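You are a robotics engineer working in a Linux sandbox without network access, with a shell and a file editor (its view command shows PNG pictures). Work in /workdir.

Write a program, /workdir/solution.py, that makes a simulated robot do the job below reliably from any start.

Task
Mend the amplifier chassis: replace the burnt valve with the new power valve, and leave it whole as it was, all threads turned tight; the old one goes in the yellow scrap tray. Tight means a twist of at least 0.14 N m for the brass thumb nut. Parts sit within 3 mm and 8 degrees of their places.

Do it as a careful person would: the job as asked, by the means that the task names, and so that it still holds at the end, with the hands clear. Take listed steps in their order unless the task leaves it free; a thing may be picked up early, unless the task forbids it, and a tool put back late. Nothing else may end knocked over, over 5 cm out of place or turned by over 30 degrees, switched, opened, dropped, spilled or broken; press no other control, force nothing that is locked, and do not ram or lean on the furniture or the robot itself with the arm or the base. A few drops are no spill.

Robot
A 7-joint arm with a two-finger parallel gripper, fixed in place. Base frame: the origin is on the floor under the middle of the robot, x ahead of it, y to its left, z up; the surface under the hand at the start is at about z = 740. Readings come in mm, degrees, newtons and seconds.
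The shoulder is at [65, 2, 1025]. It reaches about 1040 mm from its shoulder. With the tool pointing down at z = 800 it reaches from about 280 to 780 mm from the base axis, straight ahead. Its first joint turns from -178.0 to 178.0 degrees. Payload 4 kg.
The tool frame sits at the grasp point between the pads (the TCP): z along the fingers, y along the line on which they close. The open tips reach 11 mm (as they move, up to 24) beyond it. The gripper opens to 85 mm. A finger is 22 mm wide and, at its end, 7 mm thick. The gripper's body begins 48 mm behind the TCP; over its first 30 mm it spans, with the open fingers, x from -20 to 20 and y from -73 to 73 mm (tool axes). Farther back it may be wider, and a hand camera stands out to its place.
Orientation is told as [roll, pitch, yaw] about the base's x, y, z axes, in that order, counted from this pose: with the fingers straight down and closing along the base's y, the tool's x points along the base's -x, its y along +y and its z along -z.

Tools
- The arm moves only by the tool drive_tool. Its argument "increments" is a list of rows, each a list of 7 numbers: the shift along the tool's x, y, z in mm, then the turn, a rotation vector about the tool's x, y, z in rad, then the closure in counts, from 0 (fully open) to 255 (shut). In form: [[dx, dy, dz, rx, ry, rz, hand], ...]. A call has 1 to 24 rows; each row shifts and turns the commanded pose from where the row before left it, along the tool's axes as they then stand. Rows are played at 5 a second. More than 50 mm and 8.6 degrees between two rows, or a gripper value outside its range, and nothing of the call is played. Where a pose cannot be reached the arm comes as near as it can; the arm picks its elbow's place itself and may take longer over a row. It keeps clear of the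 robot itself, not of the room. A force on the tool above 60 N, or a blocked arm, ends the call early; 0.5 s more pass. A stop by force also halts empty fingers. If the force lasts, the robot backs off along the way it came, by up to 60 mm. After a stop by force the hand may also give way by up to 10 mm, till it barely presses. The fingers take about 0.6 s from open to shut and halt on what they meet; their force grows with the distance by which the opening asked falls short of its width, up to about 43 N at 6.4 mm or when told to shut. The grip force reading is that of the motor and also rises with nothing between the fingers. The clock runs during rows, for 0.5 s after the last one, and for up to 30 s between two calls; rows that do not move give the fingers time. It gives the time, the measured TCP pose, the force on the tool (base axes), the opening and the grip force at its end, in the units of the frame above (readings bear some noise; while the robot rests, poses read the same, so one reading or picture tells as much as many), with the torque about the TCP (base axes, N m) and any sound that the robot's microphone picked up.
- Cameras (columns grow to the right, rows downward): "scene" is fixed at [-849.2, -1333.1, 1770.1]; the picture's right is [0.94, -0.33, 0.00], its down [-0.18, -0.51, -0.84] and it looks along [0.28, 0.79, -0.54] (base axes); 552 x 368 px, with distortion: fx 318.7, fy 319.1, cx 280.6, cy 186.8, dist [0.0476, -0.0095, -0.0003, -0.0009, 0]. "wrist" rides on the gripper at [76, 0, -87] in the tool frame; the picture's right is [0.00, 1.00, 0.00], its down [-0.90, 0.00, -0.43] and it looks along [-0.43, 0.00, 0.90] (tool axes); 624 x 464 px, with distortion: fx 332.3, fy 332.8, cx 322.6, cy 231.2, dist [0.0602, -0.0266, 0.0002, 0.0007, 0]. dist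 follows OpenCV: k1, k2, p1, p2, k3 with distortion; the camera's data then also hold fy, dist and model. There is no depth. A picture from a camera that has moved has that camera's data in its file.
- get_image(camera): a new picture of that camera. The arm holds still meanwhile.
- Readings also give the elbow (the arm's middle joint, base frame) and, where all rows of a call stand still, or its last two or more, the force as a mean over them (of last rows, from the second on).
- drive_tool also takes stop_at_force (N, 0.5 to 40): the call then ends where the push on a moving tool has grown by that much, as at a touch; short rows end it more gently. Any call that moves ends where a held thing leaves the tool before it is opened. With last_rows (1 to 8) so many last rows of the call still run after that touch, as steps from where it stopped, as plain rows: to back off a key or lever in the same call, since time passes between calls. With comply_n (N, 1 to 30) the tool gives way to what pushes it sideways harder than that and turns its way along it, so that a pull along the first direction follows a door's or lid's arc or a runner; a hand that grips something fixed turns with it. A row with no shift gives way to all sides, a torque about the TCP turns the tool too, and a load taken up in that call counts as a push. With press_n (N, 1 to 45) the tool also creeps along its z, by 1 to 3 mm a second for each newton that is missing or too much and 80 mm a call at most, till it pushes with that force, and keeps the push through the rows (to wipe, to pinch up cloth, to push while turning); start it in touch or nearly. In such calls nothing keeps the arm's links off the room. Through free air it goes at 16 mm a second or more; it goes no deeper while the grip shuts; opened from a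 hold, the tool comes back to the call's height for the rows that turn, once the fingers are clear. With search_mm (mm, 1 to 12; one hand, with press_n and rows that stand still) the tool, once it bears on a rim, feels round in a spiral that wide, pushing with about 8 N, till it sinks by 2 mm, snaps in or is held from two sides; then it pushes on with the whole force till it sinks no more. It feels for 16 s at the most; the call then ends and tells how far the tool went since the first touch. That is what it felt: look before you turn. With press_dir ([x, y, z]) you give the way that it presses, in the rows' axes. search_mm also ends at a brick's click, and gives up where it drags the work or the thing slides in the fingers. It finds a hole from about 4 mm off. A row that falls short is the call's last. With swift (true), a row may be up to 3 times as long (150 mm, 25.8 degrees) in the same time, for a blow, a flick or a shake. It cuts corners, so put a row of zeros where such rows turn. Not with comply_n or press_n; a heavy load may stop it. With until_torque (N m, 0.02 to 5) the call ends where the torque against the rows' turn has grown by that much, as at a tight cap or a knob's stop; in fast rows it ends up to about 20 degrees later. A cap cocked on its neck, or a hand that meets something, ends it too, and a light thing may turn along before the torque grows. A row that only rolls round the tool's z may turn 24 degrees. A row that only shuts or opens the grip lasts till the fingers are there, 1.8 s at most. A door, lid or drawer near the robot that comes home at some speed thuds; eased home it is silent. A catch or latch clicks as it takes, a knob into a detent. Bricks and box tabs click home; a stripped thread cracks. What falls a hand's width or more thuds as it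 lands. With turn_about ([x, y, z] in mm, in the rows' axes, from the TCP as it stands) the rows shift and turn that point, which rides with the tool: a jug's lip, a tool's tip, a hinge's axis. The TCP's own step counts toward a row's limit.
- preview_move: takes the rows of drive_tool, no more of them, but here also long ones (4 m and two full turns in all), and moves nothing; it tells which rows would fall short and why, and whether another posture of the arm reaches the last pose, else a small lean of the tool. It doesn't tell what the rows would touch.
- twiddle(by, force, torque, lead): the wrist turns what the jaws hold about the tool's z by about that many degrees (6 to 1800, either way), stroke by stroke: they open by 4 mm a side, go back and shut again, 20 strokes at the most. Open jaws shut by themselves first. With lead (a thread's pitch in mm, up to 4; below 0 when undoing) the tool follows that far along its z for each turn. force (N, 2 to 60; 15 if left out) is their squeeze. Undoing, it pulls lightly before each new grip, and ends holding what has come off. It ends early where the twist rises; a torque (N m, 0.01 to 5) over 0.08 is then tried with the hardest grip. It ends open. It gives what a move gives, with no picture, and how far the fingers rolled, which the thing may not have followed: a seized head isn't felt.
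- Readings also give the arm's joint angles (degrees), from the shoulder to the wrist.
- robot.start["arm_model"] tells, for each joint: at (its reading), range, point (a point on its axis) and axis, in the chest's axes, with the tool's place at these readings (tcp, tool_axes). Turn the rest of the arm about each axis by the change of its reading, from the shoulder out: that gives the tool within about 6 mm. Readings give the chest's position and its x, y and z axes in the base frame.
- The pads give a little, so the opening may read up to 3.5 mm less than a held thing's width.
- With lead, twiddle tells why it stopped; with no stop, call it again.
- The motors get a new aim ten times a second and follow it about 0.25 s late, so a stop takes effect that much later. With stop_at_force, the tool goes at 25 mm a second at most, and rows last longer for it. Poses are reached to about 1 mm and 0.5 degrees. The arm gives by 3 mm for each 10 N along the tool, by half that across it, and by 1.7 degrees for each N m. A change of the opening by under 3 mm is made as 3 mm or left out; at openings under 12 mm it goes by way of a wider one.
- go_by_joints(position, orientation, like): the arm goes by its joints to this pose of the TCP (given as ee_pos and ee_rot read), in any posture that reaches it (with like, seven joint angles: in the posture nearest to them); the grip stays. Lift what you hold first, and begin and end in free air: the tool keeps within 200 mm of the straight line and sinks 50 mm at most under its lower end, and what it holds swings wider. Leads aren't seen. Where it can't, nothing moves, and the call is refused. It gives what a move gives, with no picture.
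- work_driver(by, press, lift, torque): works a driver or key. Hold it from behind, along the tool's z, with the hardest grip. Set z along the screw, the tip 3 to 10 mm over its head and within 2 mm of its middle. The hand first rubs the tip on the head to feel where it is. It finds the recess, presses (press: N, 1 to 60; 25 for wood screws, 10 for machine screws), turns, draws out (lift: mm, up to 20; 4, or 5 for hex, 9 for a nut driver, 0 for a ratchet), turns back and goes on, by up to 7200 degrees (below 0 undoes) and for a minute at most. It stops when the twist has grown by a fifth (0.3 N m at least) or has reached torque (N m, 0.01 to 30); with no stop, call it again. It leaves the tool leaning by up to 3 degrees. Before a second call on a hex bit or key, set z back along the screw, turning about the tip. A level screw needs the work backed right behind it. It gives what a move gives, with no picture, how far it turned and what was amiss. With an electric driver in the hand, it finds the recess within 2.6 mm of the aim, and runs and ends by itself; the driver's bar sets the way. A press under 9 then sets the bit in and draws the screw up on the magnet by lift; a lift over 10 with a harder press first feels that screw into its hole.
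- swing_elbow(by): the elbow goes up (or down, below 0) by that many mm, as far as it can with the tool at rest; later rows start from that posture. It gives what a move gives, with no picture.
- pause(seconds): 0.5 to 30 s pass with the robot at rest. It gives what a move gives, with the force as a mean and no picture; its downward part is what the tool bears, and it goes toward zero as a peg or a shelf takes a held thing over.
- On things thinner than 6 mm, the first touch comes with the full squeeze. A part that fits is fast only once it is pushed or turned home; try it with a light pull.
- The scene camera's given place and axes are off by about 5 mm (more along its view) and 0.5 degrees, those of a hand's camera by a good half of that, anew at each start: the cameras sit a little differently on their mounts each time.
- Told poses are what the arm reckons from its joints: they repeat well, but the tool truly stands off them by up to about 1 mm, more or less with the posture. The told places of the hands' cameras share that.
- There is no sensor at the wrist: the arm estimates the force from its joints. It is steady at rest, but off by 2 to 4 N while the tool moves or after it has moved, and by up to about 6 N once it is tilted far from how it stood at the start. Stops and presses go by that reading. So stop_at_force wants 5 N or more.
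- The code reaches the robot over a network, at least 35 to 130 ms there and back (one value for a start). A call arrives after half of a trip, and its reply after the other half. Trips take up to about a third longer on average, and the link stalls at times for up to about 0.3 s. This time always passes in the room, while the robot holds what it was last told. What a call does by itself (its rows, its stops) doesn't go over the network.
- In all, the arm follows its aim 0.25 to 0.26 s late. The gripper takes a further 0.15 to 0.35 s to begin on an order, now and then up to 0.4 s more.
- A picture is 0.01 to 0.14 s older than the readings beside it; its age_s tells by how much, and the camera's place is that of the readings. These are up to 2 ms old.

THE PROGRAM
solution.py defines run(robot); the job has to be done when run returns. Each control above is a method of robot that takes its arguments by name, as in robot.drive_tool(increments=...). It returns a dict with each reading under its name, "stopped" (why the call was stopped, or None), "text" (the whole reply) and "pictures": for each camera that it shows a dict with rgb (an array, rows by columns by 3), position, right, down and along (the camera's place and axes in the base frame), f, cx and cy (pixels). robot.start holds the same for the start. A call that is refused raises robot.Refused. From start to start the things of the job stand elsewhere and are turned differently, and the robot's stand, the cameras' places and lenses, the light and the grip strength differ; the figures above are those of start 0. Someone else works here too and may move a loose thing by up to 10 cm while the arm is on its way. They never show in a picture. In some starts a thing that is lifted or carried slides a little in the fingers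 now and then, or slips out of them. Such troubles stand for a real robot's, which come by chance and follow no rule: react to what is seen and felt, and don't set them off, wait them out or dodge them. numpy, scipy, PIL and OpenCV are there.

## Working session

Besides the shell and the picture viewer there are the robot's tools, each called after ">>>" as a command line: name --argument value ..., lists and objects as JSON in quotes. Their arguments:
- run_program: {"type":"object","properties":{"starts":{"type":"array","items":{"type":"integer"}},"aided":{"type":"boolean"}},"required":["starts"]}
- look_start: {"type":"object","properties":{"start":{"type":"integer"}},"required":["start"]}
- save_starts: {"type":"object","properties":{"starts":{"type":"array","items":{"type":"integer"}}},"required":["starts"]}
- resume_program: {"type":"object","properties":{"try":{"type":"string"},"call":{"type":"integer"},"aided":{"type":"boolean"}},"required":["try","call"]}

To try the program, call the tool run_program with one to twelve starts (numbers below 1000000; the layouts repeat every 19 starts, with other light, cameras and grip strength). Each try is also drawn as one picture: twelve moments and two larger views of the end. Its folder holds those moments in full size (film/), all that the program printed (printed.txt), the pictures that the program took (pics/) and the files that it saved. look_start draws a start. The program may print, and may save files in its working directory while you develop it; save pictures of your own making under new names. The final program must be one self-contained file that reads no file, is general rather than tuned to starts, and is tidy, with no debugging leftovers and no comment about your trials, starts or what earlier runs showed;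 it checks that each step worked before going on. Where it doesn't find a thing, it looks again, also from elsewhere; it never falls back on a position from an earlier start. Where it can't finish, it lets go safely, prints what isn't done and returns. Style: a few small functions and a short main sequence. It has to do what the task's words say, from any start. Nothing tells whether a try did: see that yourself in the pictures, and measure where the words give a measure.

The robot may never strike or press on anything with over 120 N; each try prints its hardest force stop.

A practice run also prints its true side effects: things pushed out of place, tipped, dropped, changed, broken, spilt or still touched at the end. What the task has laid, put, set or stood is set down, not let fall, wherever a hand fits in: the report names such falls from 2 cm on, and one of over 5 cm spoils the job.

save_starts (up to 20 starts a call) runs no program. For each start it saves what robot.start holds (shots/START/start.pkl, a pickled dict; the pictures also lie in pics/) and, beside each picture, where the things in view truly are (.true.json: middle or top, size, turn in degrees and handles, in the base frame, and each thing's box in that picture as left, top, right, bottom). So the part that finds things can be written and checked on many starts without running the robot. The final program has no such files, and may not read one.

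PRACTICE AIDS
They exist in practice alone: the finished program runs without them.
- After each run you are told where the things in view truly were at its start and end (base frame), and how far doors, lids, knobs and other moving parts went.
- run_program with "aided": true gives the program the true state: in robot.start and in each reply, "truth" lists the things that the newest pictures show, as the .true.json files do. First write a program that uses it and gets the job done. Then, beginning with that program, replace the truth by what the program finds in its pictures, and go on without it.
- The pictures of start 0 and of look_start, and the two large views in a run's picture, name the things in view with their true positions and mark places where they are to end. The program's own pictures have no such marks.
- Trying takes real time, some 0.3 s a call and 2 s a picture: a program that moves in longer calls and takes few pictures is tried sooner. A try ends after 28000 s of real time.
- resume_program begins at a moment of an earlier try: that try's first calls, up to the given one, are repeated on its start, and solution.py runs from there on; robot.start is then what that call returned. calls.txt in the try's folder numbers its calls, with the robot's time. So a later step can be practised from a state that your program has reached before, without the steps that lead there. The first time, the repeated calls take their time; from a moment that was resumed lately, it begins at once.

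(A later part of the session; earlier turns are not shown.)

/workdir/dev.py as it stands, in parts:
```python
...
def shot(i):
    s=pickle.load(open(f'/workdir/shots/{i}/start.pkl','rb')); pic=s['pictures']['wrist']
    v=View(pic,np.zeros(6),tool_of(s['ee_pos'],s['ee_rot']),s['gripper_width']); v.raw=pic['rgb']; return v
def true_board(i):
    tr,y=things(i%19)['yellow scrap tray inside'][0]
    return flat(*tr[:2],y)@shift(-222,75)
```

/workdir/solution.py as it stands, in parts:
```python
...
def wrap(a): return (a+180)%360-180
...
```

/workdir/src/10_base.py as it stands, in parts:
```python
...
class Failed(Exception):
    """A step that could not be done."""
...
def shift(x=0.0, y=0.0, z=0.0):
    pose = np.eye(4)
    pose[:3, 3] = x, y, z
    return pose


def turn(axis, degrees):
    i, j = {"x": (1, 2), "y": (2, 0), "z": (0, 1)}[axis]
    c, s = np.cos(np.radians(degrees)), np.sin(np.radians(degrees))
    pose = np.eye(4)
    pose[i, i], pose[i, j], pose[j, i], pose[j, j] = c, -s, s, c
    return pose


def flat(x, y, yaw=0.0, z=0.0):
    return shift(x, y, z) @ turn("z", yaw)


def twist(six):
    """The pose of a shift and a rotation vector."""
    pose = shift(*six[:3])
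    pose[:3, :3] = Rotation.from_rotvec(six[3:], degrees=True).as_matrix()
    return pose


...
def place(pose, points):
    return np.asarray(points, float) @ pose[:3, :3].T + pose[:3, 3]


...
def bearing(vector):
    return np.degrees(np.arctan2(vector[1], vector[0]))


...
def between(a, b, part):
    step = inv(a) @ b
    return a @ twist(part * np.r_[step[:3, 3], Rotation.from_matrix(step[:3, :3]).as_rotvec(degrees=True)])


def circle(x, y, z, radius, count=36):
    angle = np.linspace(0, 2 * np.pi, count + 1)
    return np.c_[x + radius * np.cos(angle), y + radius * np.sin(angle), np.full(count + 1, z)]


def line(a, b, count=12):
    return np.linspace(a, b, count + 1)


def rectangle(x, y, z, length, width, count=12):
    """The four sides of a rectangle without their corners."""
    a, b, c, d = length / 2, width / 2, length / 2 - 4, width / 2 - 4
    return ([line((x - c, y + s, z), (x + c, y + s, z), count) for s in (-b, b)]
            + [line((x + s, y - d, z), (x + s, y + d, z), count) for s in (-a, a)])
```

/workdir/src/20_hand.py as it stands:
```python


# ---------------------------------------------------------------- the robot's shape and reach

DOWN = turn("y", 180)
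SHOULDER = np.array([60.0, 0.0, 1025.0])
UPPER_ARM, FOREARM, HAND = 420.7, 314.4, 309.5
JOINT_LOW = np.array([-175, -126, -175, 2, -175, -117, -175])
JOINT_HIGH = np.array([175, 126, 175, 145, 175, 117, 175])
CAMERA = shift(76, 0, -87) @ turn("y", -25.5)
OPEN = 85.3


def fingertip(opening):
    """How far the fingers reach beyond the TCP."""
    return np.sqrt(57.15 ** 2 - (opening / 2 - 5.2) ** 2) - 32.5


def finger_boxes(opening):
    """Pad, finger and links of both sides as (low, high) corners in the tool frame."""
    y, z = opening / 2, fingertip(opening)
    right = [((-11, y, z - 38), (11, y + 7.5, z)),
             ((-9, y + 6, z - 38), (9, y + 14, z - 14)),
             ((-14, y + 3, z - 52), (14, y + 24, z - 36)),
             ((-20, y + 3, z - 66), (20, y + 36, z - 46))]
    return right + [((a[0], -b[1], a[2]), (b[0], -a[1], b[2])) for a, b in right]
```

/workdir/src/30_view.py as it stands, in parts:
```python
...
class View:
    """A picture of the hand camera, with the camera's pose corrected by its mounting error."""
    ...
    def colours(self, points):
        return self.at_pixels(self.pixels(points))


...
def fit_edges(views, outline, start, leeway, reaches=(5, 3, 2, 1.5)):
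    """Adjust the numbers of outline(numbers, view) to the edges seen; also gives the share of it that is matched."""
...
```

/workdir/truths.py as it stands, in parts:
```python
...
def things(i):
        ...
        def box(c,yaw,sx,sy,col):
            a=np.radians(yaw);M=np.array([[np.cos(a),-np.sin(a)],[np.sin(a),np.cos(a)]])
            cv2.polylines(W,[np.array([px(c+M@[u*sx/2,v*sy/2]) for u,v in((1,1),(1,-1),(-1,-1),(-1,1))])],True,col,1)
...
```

```bash
cd /workdir; cat >> src/20_hand.py <<'E'


def box_points(low, high, pitch):
    """Points all over the surface of a box."""
    axes = [np.linspace(a, b, int(np.ceil((b - a) / pitch)) + 1) for a, b in zip(low, high)]
    grid = np.stack(np.meshgrid(*axes), -1).reshape(-1, 3)
    return grid[((grid == low) | (grid == high)).any(axis=1)]


@lru_cache(maxsize=None)
def hand_points(opening):
    """The surface of fingers, gripper body, camera and wrist in the tool frame."""
    bulk = [((-20, -68, -100), (20, 68, -48)), ((30, -32, -135), (102, 32, -76))]
    rings = [circle(0, 0, z, 40 if z > -140 else 50, 16) for z in range(-78, -370, -24)]
    return np.vstack([box_points(low, high, 7) for low, high in finger_boxes(opening)]
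                     + [box_points(low, high, 16) for low, high in bulk] + rings)


def unit(vectors):
    return vectors / (norm(vectors, axis=-1, keepdims=True) + 1e-9)


def dot(a, b):
    return np.sum(a * b, axis=-1)


def joint_angles(poses, swings):
    """Joint angles [swing, pose, joint] with the elbow swung aside from upright; NaN where out of reach."""
    poses = np.asarray(poses)
    tool_y, tool_z = poses[:, :3, 1], poses[:, :3, 2]
    wrist = poses[:, :3, 3] - HAND * tool_z - SHOULDER
    far, out = norm(wrist, axis=1, keepdims=True), unit(wrist)
    along = (UPPER_ARM ** 2 - FOREARM ** 2 + far ** 2) / (2 * far)
    aside = np.sqrt(np.where(along < UPPER_ARM, UPPER_ARM ** 2 - along ** 2, np.nan))
    up = unit([0, 0, 1] - out[:, 2:] * out)
    swing = np.radians(swings)[:, None, None]
    elbow = along * out + aside * (np.cos(swing) * up + np.sin(swing) * np.cross(out, up))
    upper, fore = unit(elbow), unit(wrist - elbow)
    axis4 = unit(np.cross(upper, fore))
    axis2, axis6 = (axis * np.where(dot(axis, axis4) < 0, -1, 1)[..., None]
                    for axis in (unit(np.cross([0, 0, 1], upper)), unit(np.cross(fore, tool_z))))
    z, y = np.array([0, 0, 1]), np.array([0, 1, 0])
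    turns = ((y, axis2, z), (z, upper, axis2), (axis2, axis4, -upper), (upper, fore, axis4),
             (axis4, axis6, -fore), (fore, tool_z, axis6), (axis6, -tool_y, -tool_z))
    return np.degrees(np.stack([np.arctan2(dot(np.cross(a, b), axis), dot(a, b)) for a, b, axis in turns], -1))


def tool_pose(q):
    return (shift(*SHOULDER) @ turn("z", q[0]) @ turn("y", q[1]) @ turn("z", -q[2]) @ shift(z=UPPER_ARM)
            @ turn("y", q[3]) @ turn("z", -q[4]) @ shift(z=FOREARM)
            @ turn("y", q[5]) @ turn("z", 180 - q[6]) @ shift(z=HAND))


def posture(poses):
    """The least strained way through neighbouring poses: its strain (inf if none) and its joint angles."""
    swings = np.arange(-40, 41, 10)
    q = joint_angles(poses, swings)
    margin = np.nan_to_num(np.minimum(q - JOINT_LOW, JOINT_HIGH - q)).min(axis=1)
    jump = np.nan_to_num(np.abs(np.diff(q, axis=1, prepend=q[:, :1]))).max(axis=(1, 2))
    strain = (np.abs(swings) / 25 + np.sum(np.clip(1 - margin / 30, 0, 1) ** 2, axis=1) * 4
              + np.clip(1 - np.nan_to_num(np.abs(q[..., 5])).min(axis=1) / 20, 0, 1) * 2)
    strain[(margin.min(axis=1) < 6) | (jump > 50)] = np.inf
    return strain.min(), q[np.argmin(strain)]


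def steps_between(a, b, length=25, angle=8):
    far, turned = gap(a, b)
    count = max(1, int(np.ceil(max(far / length, turned / angle))))
    return [between(a, b, i / count) for i in range(count + 1)]


@dataclass
class Solid:
    """An upright obstacle: a rectangle around the pose, grown by a radius, up to a height."""
    pose: np.ndarray
    half: tuple
    top: float
    radius: float = 0.0

    def distance(self, points):
        aside = np.abs((points[:, :2] - self.pose[:2, 3]) @ self.pose[:2, :2]) - self.half
        aside = norm(np.maximum(aside, 0), axis=1) + np.minimum(aside.max(axis=1), 0) - self.radius
        above = points[:, 2] - self.top
        return np.where((aside > 0) & (above > 0), np.hypot(aside, above), np.maximum(aside, above))


def clearance(pose, points, solids):
    """The least distance, counted up to 40 mm, from points that ride with the pose to the solids."""
    points = place(pose, points)
    least = 40.0
    for solid in solids:
        low = points[points[:, 2] < solid.top + least]
        if len(low):
            least = min(least, solid.distance(low).min())
    return least
E
cat > src/25_parts.py <<'E'


# ---------------------------------------------------------------- the things of the job

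MAT, BLOCK_TOP, TRAY_FLOOR, TRAY_RIM = 750.0, 766.5, 754.0, 774.0
PLATE, SOCKET, GUARD_TOP, STUD_TOP = 805.0, 810.0, 893.0, 908.0
GUARD_HEIGHT, NUT_HEIGHT = 17.0, 13.0
STUD_X, SOCKET_X = 70.0, 28.0
BLOCK_ON_BOARD = shift(205, 60, BLOCK_TOP)
CLEAR_HEIGHT = STUD_TOP + 25

# Board and chassis have x to the right and y to the back; the chassis has its origin between the studs.
# Nut and guard have their origin in their top face. A valve has it under its base, z up, the stripe toward -y.
VALVE_POINTS = np.vstack([circle(0, 0, z, r, 12) for z, r in
                          ((-14, 4), (-10, 10), (0, 15.4), (10, 15.4), (21, 15.4), (35, 14), (50, 14), (64, 14), (76, 5))])
GUARD_POINTS = box_points((-84, -23, -GUARD_HEIGHT), (84, 23, 0), 12)
NUT_POINTS = np.vstack([circle(0, 0, z, 11, 12) for z in (0, -NUT_HEIGHT)])


def board_solids(board):
    """The block, and the leaflet that leans back behind the board."""
    leaflet = [Solid(board @ shift(12, 270 + 25 * i), (225, 105), 785 + 44 * i) for i in range(6)]
    return [Solid(board @ BLOCK_ON_BOARD, (26, 26), BLOCK_TOP)] + leaflet


def chassis_solids(chassis):
    """Body, knobs, the row of transformers and cans, and the two posts."""
    boxes = [(30, (130, 70), PLATE), (-48, (105, 10), 792), (72, (125, 29), 867)]
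    return ([Solid(chassis @ shift(y=y), half, top) for y, half, top in boxes]
            + [Solid(chassis @ shift(x), (0, 0), STUD_TOP, 6) for x in (-STUD_X, STUD_X)])


def tray_solids(tray):
    return ([Solid(tray, (65, 50), TRAY_FLOOR)]
            + [Solid(tray @ shift(x=x), (2, 50), TRAY_RIM) for x in (-63, 63)]
            + [Solid(tray @ shift(y=y), (65, 2), TRAY_RIM) for y in (-48, 48)])


def valve_solid(valve):
    if valve[2, 2] > 0.7:
        return Solid(flat(*valve[:2, 3]), (0, 0), valve[2, 3] + 76, 15.5)
    return Solid(flat(*place(valve, (0, 0, 31))[:2], bearing(valve[:2, 2])), (32, 0), valve[2, 3] + 16, 15.5)


def nut_outline(view):
    return [circle(0, 0, 0, 11)]


def guard_outline(view):
    slots = [line((x + side, -12, 0), (x + side, 12, 0), 2) for x in SLOT_X for side in (-2.1, 2.1)]
    return rectangle(0, 0, 0, 168, 46, 10) + slots + [circle(x, 0, 0, 3.4, 16) for x in (-STUD_X, STUD_X)]


SLOT_X = np.linspace(-41.5, 41.5, 10)


def chassis_outline(eye):
    return rectangle(0, 30, PLATE, 260, 140, 20) + [circle(-14, 72, 863, 15.4, 24), circle(30, 72, 857, 9.4, 16)]


def block_outline(eye):
    return rectangle(0, 0, 0, 52, 52, 8) + [circle(0, 0, 0, 10.6, 24)]


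def valve_outline(eye):
    """The valve's silhouette and the near rims of its base, for an eye in the valve's frame."""
    far = norm(eye[:2])
    curves = []
    for radius, low, high in ((15.4, 1, 20), (14, 26, 63)):
        x = radius ** 2 / max(far, radius + 1)
        y = np.sqrt(radius ** 2 - x ** 2)
        curves += [line((x, side, low), (x, side, high), 6) for side in (-y, y)]
    angle = np.radians(np.linspace(-75, 75, 13))[:, None]
    curves += [15.4 * (np.cos(angle) * (1, 0, 0) + np.sin(angle) * (0, 1, 0)) + (0, 0, z) for z in (0, 20.5)]
    sight = np.array([far, 0, (eye[2] - 63.8) * 14 / 12])
    toward, near = unit(sight), 14 / norm(sight)
    rim = np.cos(angle * 1.2) * (-toward[2], 0, toward[0]) + np.sin(angle * 1.2) * (0, 1, 0)
    curves.append((near * toward + np.sqrt(1 - near ** 2) * rim) * (14, 14, 12) + (0, 0, 63.8))
    return [place(turn("z", bearing(eye)), curve) for curve in curves]
E
cat >> src/30_view.py <<'E'


def fit_pose(views, outline, guess, leeway, reaches=(5, 3, 2, 1.5)):
    """Refine a thing's pose within a leeway of shifts and turns in its own frame (0: fixed)."""
    free = np.flatnonzero(leeway)

    def posed(numbers):
        six = np.zeros(6)
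        six[free] = numbers
        return guess @ twist(six)

    def curves(numbers, view):
        pose = posed(numbers)
        return [place(pose, curve) for curve in outline(place(inv(pose), view.camera[:3, 3]))]

    numbers, quality = fit_edges(views, curves, np.zeros(len(free)), np.array(leeway)[free], reaches)
    return posed(numbers), quality


def grid(half, pitch):
    axis = np.arange(-(half // pitch), half // pitch + 1) * float(pitch)
    return np.meshgrid(axis, axis)


def contrast(values, spread, full):
    """How far each value lies over those around it, from -1 to 1; 0 where nothing is seen."""
    seen = np.isfinite(values)
    mean = (cv2.GaussianBlur(np.nan_to_num(values), (0, 0), spread)
            / (cv2.GaussianBlur(np.float32(seen), (0, 0), spread) + 1e-6))
    return np.nan_to_num(np.clip((values - mean) / full, -1, 1))


def band(x, y, half_x, half_y, inner, outer):
    """1 where a point lies between two distances from the border of a rectangle (inside is below 0)."""
    out = np.maximum(np.abs(x) - half_x, np.abs(y) - half_y)
    return 1.0 * ((out >= inner) & (out < outer))


@dataclass
class Pattern:
    """How a thing looks from above: a colour feature and where it is high or low around the thing."""
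    feature: object
    weights: object
    size: float
    pitch: float
    yaws: range

    def search(self, views, plane, half, count=1):
        """The best matches on a level plane, within half of its origin, as (score, pose)."""
        x, y = grid(half + self.size, self.pitch)
        maps = [self.feature(*np.log(view.colours(place(plane, np.dstack([x, y, 0 * x]))) + 8).transpose(2, 0, 1))
                for view in views]
        feature = np.float32(np.sum(maps, axis=0) / np.maximum(np.count_nonzero(maps, axis=0), 1))
        u, v = grid(self.size, self.pitch)
        best, best_yaw = np.full(x.shape, -1.0), np.zeros(x.shape)
        for yaw in self.yaws:
            c, s = np.cos(np.radians(yaw)), np.sin(np.radians(yaw))
            weights = self.weights(c * u + s * v, c * v - s * u)
            weights = np.where(weights > 0, weights / weights.clip(0).sum(), weights / (-weights).clip(0).sum()) / 2
            score = cv2.filter2D(feature, -1, np.float32(weights), borderType=cv2.BORDER_CONSTANT)
            best_yaw[score > best] = yaw
            best = np.maximum(best, score)
        best[np.maximum(np.abs(x), np.abs(y)) > half] = -1
        found = []
        for _ in range(count):
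            at = np.unravel_index(np.argmax(best), best.shape)
            found.append((best[at], plane @ flat(x[at], y[at], best_yaw[at])))
            best[np.hypot(x - x[at], y - y[at]) < max(self.size / 5, 15)] = -1
        return found


BOARD = Pattern(lambda r, g, b: contrast(np.minimum(r - b, 0.5) + 0.3 * g.clip(4.2), 6, 0.1),
                lambda x, y: band(x, y, 305, 150, 0, 30) - band(x, y, 305, 150, -30, 0), 385, 6, range(0, 180, 2))
TRAY = Pattern(lambda r, g, b: contrast(2 * g - b - 0.5 * r, 10, 0.25),
               lambda x, y: band(x, y, 65, 50, -12, 0) - band(x, y, 65, 50, 3, 18), 110, 3, range(0, 180, 3))
GUARD = Pattern(lambda r, g, b: contrast(r - g, 12, 0.15),
                lambda x, y: band(x, y, 84, 23, -9, 0) - band(x, y, 84, 23, 2, 12), 104, 2, range(0, 180, 2))
E
cat > t5.py <<'E'
from dev import *
import time
for i in range(38):
    t=things(i); v=shot(i); B=true_board(i); g,y=t['red valve guard'][0]; C=flat(*g[:2],y,893)
    def err(T,P): d=inv(T)@P; return '%4.0f %4.0f %4.0f'%(d[0,3],d[1,3],(bearing(d[:2,0])+90)%180-90)
    t0=time.time()
    s,P=BOARD.search([v],shift(z=750),800)[0]
    s2,P2=TRAY.search([v],B@shift(z=770),350)[0]
    s3,P3=GUARD.search([v],B@shift(z=893),250)[0]
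    print(i,'board %.2f'%s,err(B,P),' tray %.2f'%s2,err(B@shift(222,-75),P2),' guard %.2f'%s3,err(C,P3),'%.1f'%(time.time()-t0))
for q in ([10,30,20,80,-30,60,100],[-50,-5,10,100,40,-30,-150]):
    T=tool_pose(q); Q=joint_angles([T],np.arange(-40,41,1.))[:,0]; print(Q[np.argmin(norm(Q-q,axis=1))])
print(tool_pose([109.8,-84.4,63.9,71.0,93.1,116.6,175.7]),len(hand_points(40)))
E
python3 t5.py
```

```text
0 board 0.63    6    6    0  tray 0.53 -402   90  -36  guard 0.66   -1    4    1 1.5
1 board 0.27   -2   -6    0  tray 0.84   -6   -3    0  guard 0.39  119 -135   16 1.5
2 board 0.52    3  -13   -1  tray 0.34 -393   69  -24  guard 0.76    2   -5    0 1.4
3 board 0.53    2   -0    0  tray 0.43   -9    0    0  guard 0.68   -3   -3    1 1.4
4 board 0.56    1   -4    0  tray 0.96    3    0    0  guard 0.69   -1   -2    0 1.5
5 board 0.64    1    4   -1  tray 0.90   -3    0    0  guard 0.56    1   -2    5 1.3
6 board 0.57  452  -67   10  tray 0.70   -0    6    3  guard 0.35  192 -241   23 1.3
7 board 0.67    0   -0    1  tray 0.85    0   -3    3  guard 0.39   -3   -6    9 1.4
8 board 0.32   -1   -0   -1  tray 0.58   -6   -9    3  guard 0.16   90 -256  -33 1.5
9 board 0.35   -1   -1    0  tray 0.86   -0    0    0  guard 0.26   -1  -10    0 1.4
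10 board 0.52    1   -5    0  tray 0.82   -9   -0    0  guard 0.73   -2   -2   -1 1.3
11 board 0.52    5   -5    0  tray 0.55  -12   -6    0  guard 0.63   -3   -8    0 1.3
12 board 0.69   -0    3    0  tray 0.77   -9   -3    0  guard 0.61   -3    0    0 1.3
13 board 0.54    7    2   -1  tray 0.81    3   -3    0  guard 0.54    8  -14    0 1.3
14 board 0.60    6   -2    0  tray 0.89   -3   -3    0  guard 0.31    2   -2   -1 1.4
15 board 0.53    8   -2   -1  tray 0.92    6   -3    0  guard 0.37    5  -16   11 1.4
16 board 0.50   -1   -4    1  tray 0.59   -0  -12    0  guard 0.17  124 -318  -38 1.3
17 board 0.37   -1   -1   -1  tray 0.88   -3   -3    0  guard 0.48  223 -249    5 1.3
18 board 0.31    7    5    1  tray 0.41 -342   78  -69  guard 0.35 -262 -186  -12 1.3
19 board 0.41   12    0    0  tray 0.47 -399   84  -33  guard 0.74    5    3    1 2.1
20 board 0.41  148    0    0  tray 0.59    0    0   -3  guard 0.50   11 -164   16 1.4
21 board 0.58    3   -4    1  tray 0.96    3    0    0  guard 0.89    4    1    0 1.3
22 board 0.31    2   -0    0  tray 0.36 -303   81    6  guard 0.18 -219  120  -87 1.3
23 board 0.41    7    2    0  tray 0.35 -570  -81    0  guard 0.59    3   -0    0 1.3
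24 board 0.58    1   -2   -1  tray 0.83   -3   -6    0  guard 0.41   -3  -12    7 1.3
25 board 0.36  452  -67   10  tray 0.87   -3   -0    0  guard 0.41  307 -129   -3 1.3
26 board 0.59    4   -4   -1  tray 0.79    3   -6    0  guard 0.39   -8   -5   -5 1.3
27 board 0.65    7   -0   -1  tray 0.58   -9    0    0  guard 0.84    2   -2    1 1.3
28 board 0.63   -1   -9    0  tray 0.74   -6   -9    3  guard 0.69   -4   -7    0 1.2
29 board 0.62   -3   -0    0  tray 0.70  -12    0    0  guard 0.85   -1    4   -1 1.3
30 board 0.54   -4    4    0  tray 0.51  -15    6    0  guard 0.60    1    6   -2 1.4
31 board 0.46   -4   -1    0  tray 0.54  -15   -6    3  guard 0.45   -2  -18    2 1.4
32 board 0.32    2   -2   -1  tray 0.44 -435   72   81  guard 0.35    1    1   -2 1.4
33 board 0.78    0   -2    0  tray 0.87    3   -3    0  guard 0.68    2   -2   -1 1.4
34 board 0.47    2   -2   -1  tray 0.91    3   -3    0  guard 0.25  212 -150  -43 1.4
35 board 0.39    3   -0   -1  tray 0.40 -384   12  -45  guard 0.49    1   -4    4 1.4
36 board 0.56    7   -0   -1  tray 0.73   -3   -3   -3  guard 0.62    4   -2    1 1.6
37 board 0.34    3    1   -1  tray 0.40 -339   78  -72  guard 0.32   -4  -10   -8 1.8
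[  9.83  29.97  19.71  80.   -29.83  59.94  99.88]
[ -46.4    -5.06   13.21  100.     39.67  -29.72 -149.33]
[[  -1.      0.05   -0.    482.48]
 [   0.05    1.      0.   -386.79]
 [   0.      0.     -1.    896.7 ]
 [   0.      0.      0.      1.  ]] 1167
```

```bash
cd /workdir; cat > src/40_arm.py <<'E'


# ---------------------------------------------------------------- moving the arm

def hand(yaw, tilt=0.0):
    """The hand with its camera looking along yaw; a tilt above 0 leans it so that the camera comes up."""
    return turn("z", yaw) @ turn("y", tilt) @ DOWN


def raised(pose, by):
    return shift(z=by) @ pose


def viewpoint(target, distance, yaw, tilt):
    """The tool pose that shows the target a little above the picture's middle, clear of the fingers."""
    return shift(*target) @ hand(yaw, tilt) @ inv(CAMERA @ turn("y", 8) @ shift(z=distance))


class Arm:
    """The robot, what it holds, and moves that keep clear of the solids."""

    def __init__(self, robot, solids):
        self.robot, self.state, self.solids = robot, robot.start, solids
        self.opening = self.width
        self.mount = np.zeros(6)
        self.load = None

    @property
    def pose(self):
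        pose = shift(*self.state["ee_pos"])
        pose[:3, :3] = Rotation.from_euler("xyz", self.state["ee_rot"], degrees=True).as_matrix()
        return pose @ DOWN

    @property
    def width(self):
        return self.state["gripper_width"]

    @property
    def joints(self):
        return np.array(self.state["joint angles"])

    def note(self, reply):
        self.state = reply
        if self.load is not None and (self.width < 10 or "left" in (reply["stopped"] or "")):
            self.load = None
            raise Failed("the part slipped out of the fingers")
        return reply["stopped"]

    def drive(self, poses, **options):
        """Go through the poses, one to a row; tells why it stopped early, if it did."""
        closure = round(255 * (1 - self.opening / OPEN))
        steps = [inv(a) @ b for a, b in zip([self.pose] + poses, poses)]
        rows = [[*step[:3, 3].tolist(), *Rotation.from_matrix(step[:3, :3]).as_rotvec().tolist(), max(closure, 0)]
                for step in steps]
        for i in range(0, len(rows), 24):
            stopped = self.note(self.robot.drive_tool(increments=rows[i:i + 24], **options))
            if stopped:
                return stopped
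        return None

    def move(self, pose, step=35, **options):
        return self.drive(steps_between(self.pose, pose, step)[1:], **options)

    def settle(self, pose):
        """Move to a near pose and work off what the arm fell short."""
        for _ in range(3):
            self.move(pose, 10)
            far, turned = gap(self.pose, pose)
            if far < 0.45 and turned < 0.3:
                return

    def grip(self, opening):
        self.opening = opening
        self.note(self.robot.drive_tool(increments=[[0] * 6 + [round(255 * (1 - opening / OPEN))]] * 2))

    def release(self, opening):
        self.load = None
        self.grip(opening)

    def look(self):
        picture = self.robot.get_image(camera="wrist")["pictures"]["wrist"]
        return View(picture, self.mount, self.pose, self.width)

    def points(self, opening=None):
        points = hand_points(round(self.width if opening is None else opening))
        return points if self.load is None else np.vstack([points, self.load])

    def is_free(self, poses, points, room):
        solids = self.solids()
        return all(clearance(pose, points, solids) >= room for pose in poses)

    def gate(self, pose, points):
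        """The pose over everything from which this one is reached in a straight line; None if there is none."""
        rise = max(0, CLEAR_HEIGHT - place(pose, points)[:, 2].min())
        room = min(8, clearance(pose, points, self.solids()) - 0.5)
        inward = unit((SHOULDER - pose[:3, 3]) * (1, 1, 0))
        for back in (0, 40, 80, 130, 180, 240):
            gate = raised(shift(*back * inward) @ pose, rise)
            way = steps_between(gate, pose, 20)
            if np.isfinite(posture(way)[0]) and self.is_free(way, points, room):
                return gate
        return None

    def choose(self, options, opening=None, room=8):
        """Of the options (cost, poses, ...), the cheapest whose poses are in reach and leave the hand room."""
        ranked = []
        for option in options:
            strain, q = posture(option[1])
            if np.isfinite(strain):
                ranked.append((option[0] + strain + np.abs(q[0] - self.joints).max() / 200, len(ranked), option))
        bare, points = hand_points(round(self.width if opening is None else opening)), self.points(opening)
        for _, _, option in sorted(ranked):
            poses = option[1]
            if (self.is_free(poses[::-1], bare, room) and self.is_free(poses[:1], points, room)
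                    and self.gate(poses[0], points) is not None):
                return option
        return None

    def goes_straight(self, pose, q):
        """Whether a straight move to the pose is free and leaves the arm near the posture q."""
        way = steps_between(self.pose, pose)
        strain, angles = posture(way)
        return (np.isfinite(strain) and max(unlike(angles[0], self.joints), unlike(angles[-1], q)) < 45
                and self.is_free(way, self.points(), min(8, self.room(way[0]) - 1, self.room(pose) - 1)))

    def room(self, pose):
        return clearance(pose, self.points(), self.solids())

    def travel(self, *poses):
        """Go to the first pose, over everything if need be, in a posture that also serves for the others."""
        pose = poses[0]
        if not self.goes_straight(pose, posture(poses)[1][0]):
            leave, enter = self.gate(self.pose, self.points()), self.gate(pose, self.points())
            if enter is None:
                raise Failed("no way to the next pose")
            if leave is not None and gap(leave, self.pose)[0] > 3:
                self.move(leave)
            q = posture([enter, *poses])[1][0]
            if self.goes_straight(enter, q):
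                self.move(enter)
            if gap(self.pose, enter)[0] > 5 or gap(self.pose, enter)[1] > 3:
                self.swing(enter, q)
        if max(gap(self.pose, pose)) > 1.5:
            self.move(pose)
        if gap(self.pose, pose)[0] > 6 or gap(self.pose, pose)[1] > 4:
            raise Failed("the arm fell short of its pose")

    def swing(self, pose, q):
        """Go by the joints, by way of an upright pose higher up if the direct way is too low or is refused."""
        if self.swing_is_free(self.joints, q) and self.by_joints(pose, q):
            return
        for here, angles in ((self.pose, self.joints), (pose, q)):
            side = bearing(here[:3, 3] - SHOULDER)
            upright = np.array([side, 15, 0, 75, 0, 90, np.clip(angles[6] + angles[4] * np.cos(np.radians(angles[5])), -165, 165)])
            self.by_joints(tool_pose(upright), upright)
        if not self.by_joints(pose, q):
            raise Failed("no way to the next pose")

    def swing_is_free(self, start, end):
        return self.is_free([tool_pose(q) for q in np.linspace(start, end, 16)], self.points(), 14)

    def by_joints(self, pose, q, splits=2):
        angles = Rotation.from_matrix((pose @ DOWN)[:3, :3]).as_euler("xyz", degrees=True)
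        try:
            self.note(self.robot.go_by_joints(position=pose[:3, 3].tolist(), orientation=angles.tolist(), like=q.tolist()))
            return True
        except self.robot.Refused:
            half = (self.joints + q) / 2
            return splits > 0 and self.by_joints(tool_pose(half), half, splits - 1) and self.by_joints(pose, q, splits - 1)

    def view_of(self, target, distance, slant=15, yaw=None):
        """Look at a point from about that far, that much off the vertical, and along that yaw if one is given."""
        options = [(abs(abs(17.5 - tilt) - slant) / 10 + 3 * abs(scale - 1)
                    + (0 if yaw is None else abs(wrap(along - yaw)) / 20),
                    [viewpoint(target, distance * scale, along, tilt)])
                   for along in range(0, 360, 15) for tilt in range(-30, 61, 10) for scale in (0.85, 1, 1.25)]
        chosen = self.choose(options, room=15)
        if chosen is None:
            raise Failed("no place to look from")
        self.travel(*chosen[1])
        return self.look()


def unlike(a, b):
    """How far two postures differ, leaving out turns of two joints in line that cancel."""
    d = a - b
    return max(abs(d[0] - d[2]), abs(d[0]) / 3, abs(d[1]), abs(d[4] + d[6]), abs(d[4]) / 2, abs(d[5]))
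E
cat > src/50_bench.py <<'E'


# ---------------------------------------------------------------- finding the things

LEVEL = (10, 10, 0, 0, 0, 5)


class Bench:
    """Where the things are believed to be."""

    def __init__(self):
        self.board = self.chassis = self.tray = None
        self.things = {}

    def solids(self):
        solids = [Solid(np.eye(4), (2000, 2000), MAT)]
        for pose, shape in ((self.board, board_solids), (self.chassis, chassis_solids), (self.tray, tray_solids)):
            if pose is not None:
                solids += shape(pose)
        return solids + list(self.things.values())


def facing(pose, yaw):
    """The pose, or the same turned half round, whichever has its x nearer to the yaw."""
    return pose if abs(wrap(bearing(pose[:2, 0]) - yaw)) <= 90 else pose @ turn("z", 180)


def find_board(arm, bench):
    """Look around for the grey board; gives a view that shows all of it."""
    views = [arm.look()]
    start = bearing(arm.pose[:3, 3] - SHOULDER)
    sides = sorted(range(-120, 121, 40), key=lambda side: abs(side - start))
    for side in sides:
        score, board = BOARD.search(views[-1:], shift(z=MAT), 850)[0]
        target = board[:3, 3] if score > 0.25 else place(flat(*SHOULDER[:2], side), (550, 0, MAT))
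        for _ in range(2):
            views.append(arm.view_of(target, 560))
            score, board = BOARD.search(views[-1:], shift(z=MAT), 850)[0]
            if score < 0.4:
                break
            board = facing(board, bearing(board[:3, 3] - SHOULDER) - 90)
            board, quality = fit_pose(views[-1:], lambda eye: rectangle(0, 0, 0, 610, 300, 30), board, LEVEL)
            if quality > 0.5 and norm(board[:3, 3] - target) < 60:
                bench.board = flat(*board[:2, 3], bearing(board[:2, 0]))
                return views[-1]
            target = board[:3, 3]
        views.append(arm.view_of(place(flat(*SHOULDER[:2], side), (550, 0, MAT)), 560))
    raise Failed("the amplifier board was not found")
E
cat > devtail.py <<'E'


# ---- development logging
import pickle as _pk, sys as _sys, time as _time
np.set_printoptions(precision=2,suppress=True,linewidth=200)
_look=Arm.look; _note=Arm.note; _N=[0]; _T=[None]
def _chain(n=3):
    f=_sys._getframe(2); out=[]
    while f and len(out)<n:
        if f.f_code.co_name not in ('drive','move','<lambda>','run','_look2','_note2','_run_code','<module>','<listcomp>','attempt'): out.append(f.f_code.co_name)
        f=f.f_back
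    return '<'.join(out)
def _look2(self):
    r=self.robot.get_image(camera='wrist'); pic=r['pictures']['wrist']; _T[0]=r.get('truth')
    tag=_chain()
    _pk.dump(dict(pic={k:v for k,v in pic.items()},tool=self.pose,w=self.width,mount=self.mount,truth=_T[0],tag=tag),open(f'v{_N[0]:03d}.pkl','wb'))
    print(f'  [look {_N[0]}] {tag}'); _N[0]+=1
    return View(pic,self.mount,self.pose,self.width)
def _note2(self,r):
    keys=('time_s','ee_pos','ee_rot','contact_force','torque','gripper_width','grip_force','joint angles','elbow','chest','joints allow','mean force')
    extra=' | '.join(l[:110] for l in r['text'].split('\n') if not l.startswith(keys))
    print('    t%.0f'%r['time_s'],_chain(),r['ee_pos'],r['ee_rot'],'F',r['contact_force'],'Tz',r['torque'][2],'w',r['gripper_width'],'q',np.int32(r['joint angles']).tolist(),extra)
    return _note(self,r)
Arm.look=_look2; Arm.note=_note2
def truth(name):
    return [t for t in (_T[0] or []) if name in t['name']]
def tr(name):
    for t in truth(name): print('      TRUE',t['name'],t.get('centre',t.get('top')),t.get('yaw'),t.get('tilt'))
def xyz(p): return '%.1f %.1f %.1f yaw %.1f'%(*p[:3,3],bearing(p[:2,0]))
E
cat > x1.py <<'E'
def run(robot):
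    bench=Bench(); arm=Arm(robot,bench.solids)
    v=find_board(arm,bench); print('board',xyz(bench.board)); tr('board')
    s,g=GUARD.search([v],bench.board@shift(z=GUARD_TOP),300)[0]; g=facing(g,bearing(bench.board[:2,0])); print('guard',s,xyz(g)); tr('guard')
    s,t=TRAY.search([v],bench.board@shift(z=770),380)[0]; print('tray',s,xyz(t)); tr('tray')
    bench.chassis=flat(*g[:2,3],bearing(g[:2,0])); bench.things['g']=Solid(g,(90,30),910)
    v=arm.view_of(g[:3,3],280)
    blk=bench.board@BLOCK_ON_BOARD
    bench.things['v']=Solid(blk,(0,0),845,20)
    arm.view_of(place(blk,(10,35,0)),260,5); tr('power')
    arm.view_of(place(blk,(10,35,0)),220,40); tr('power')
E
cat > build.sh <<'E'
#!/bin/bash
# build.sh [extra files]  -> solution.py
cd /workdir; cat src/[0-9]*.py "$@" > solution.py; python3 -m py_compile solution.py
E
chmod +x build.sh; ./build.sh devtail.py x1.py
```

```text
(no output)
```

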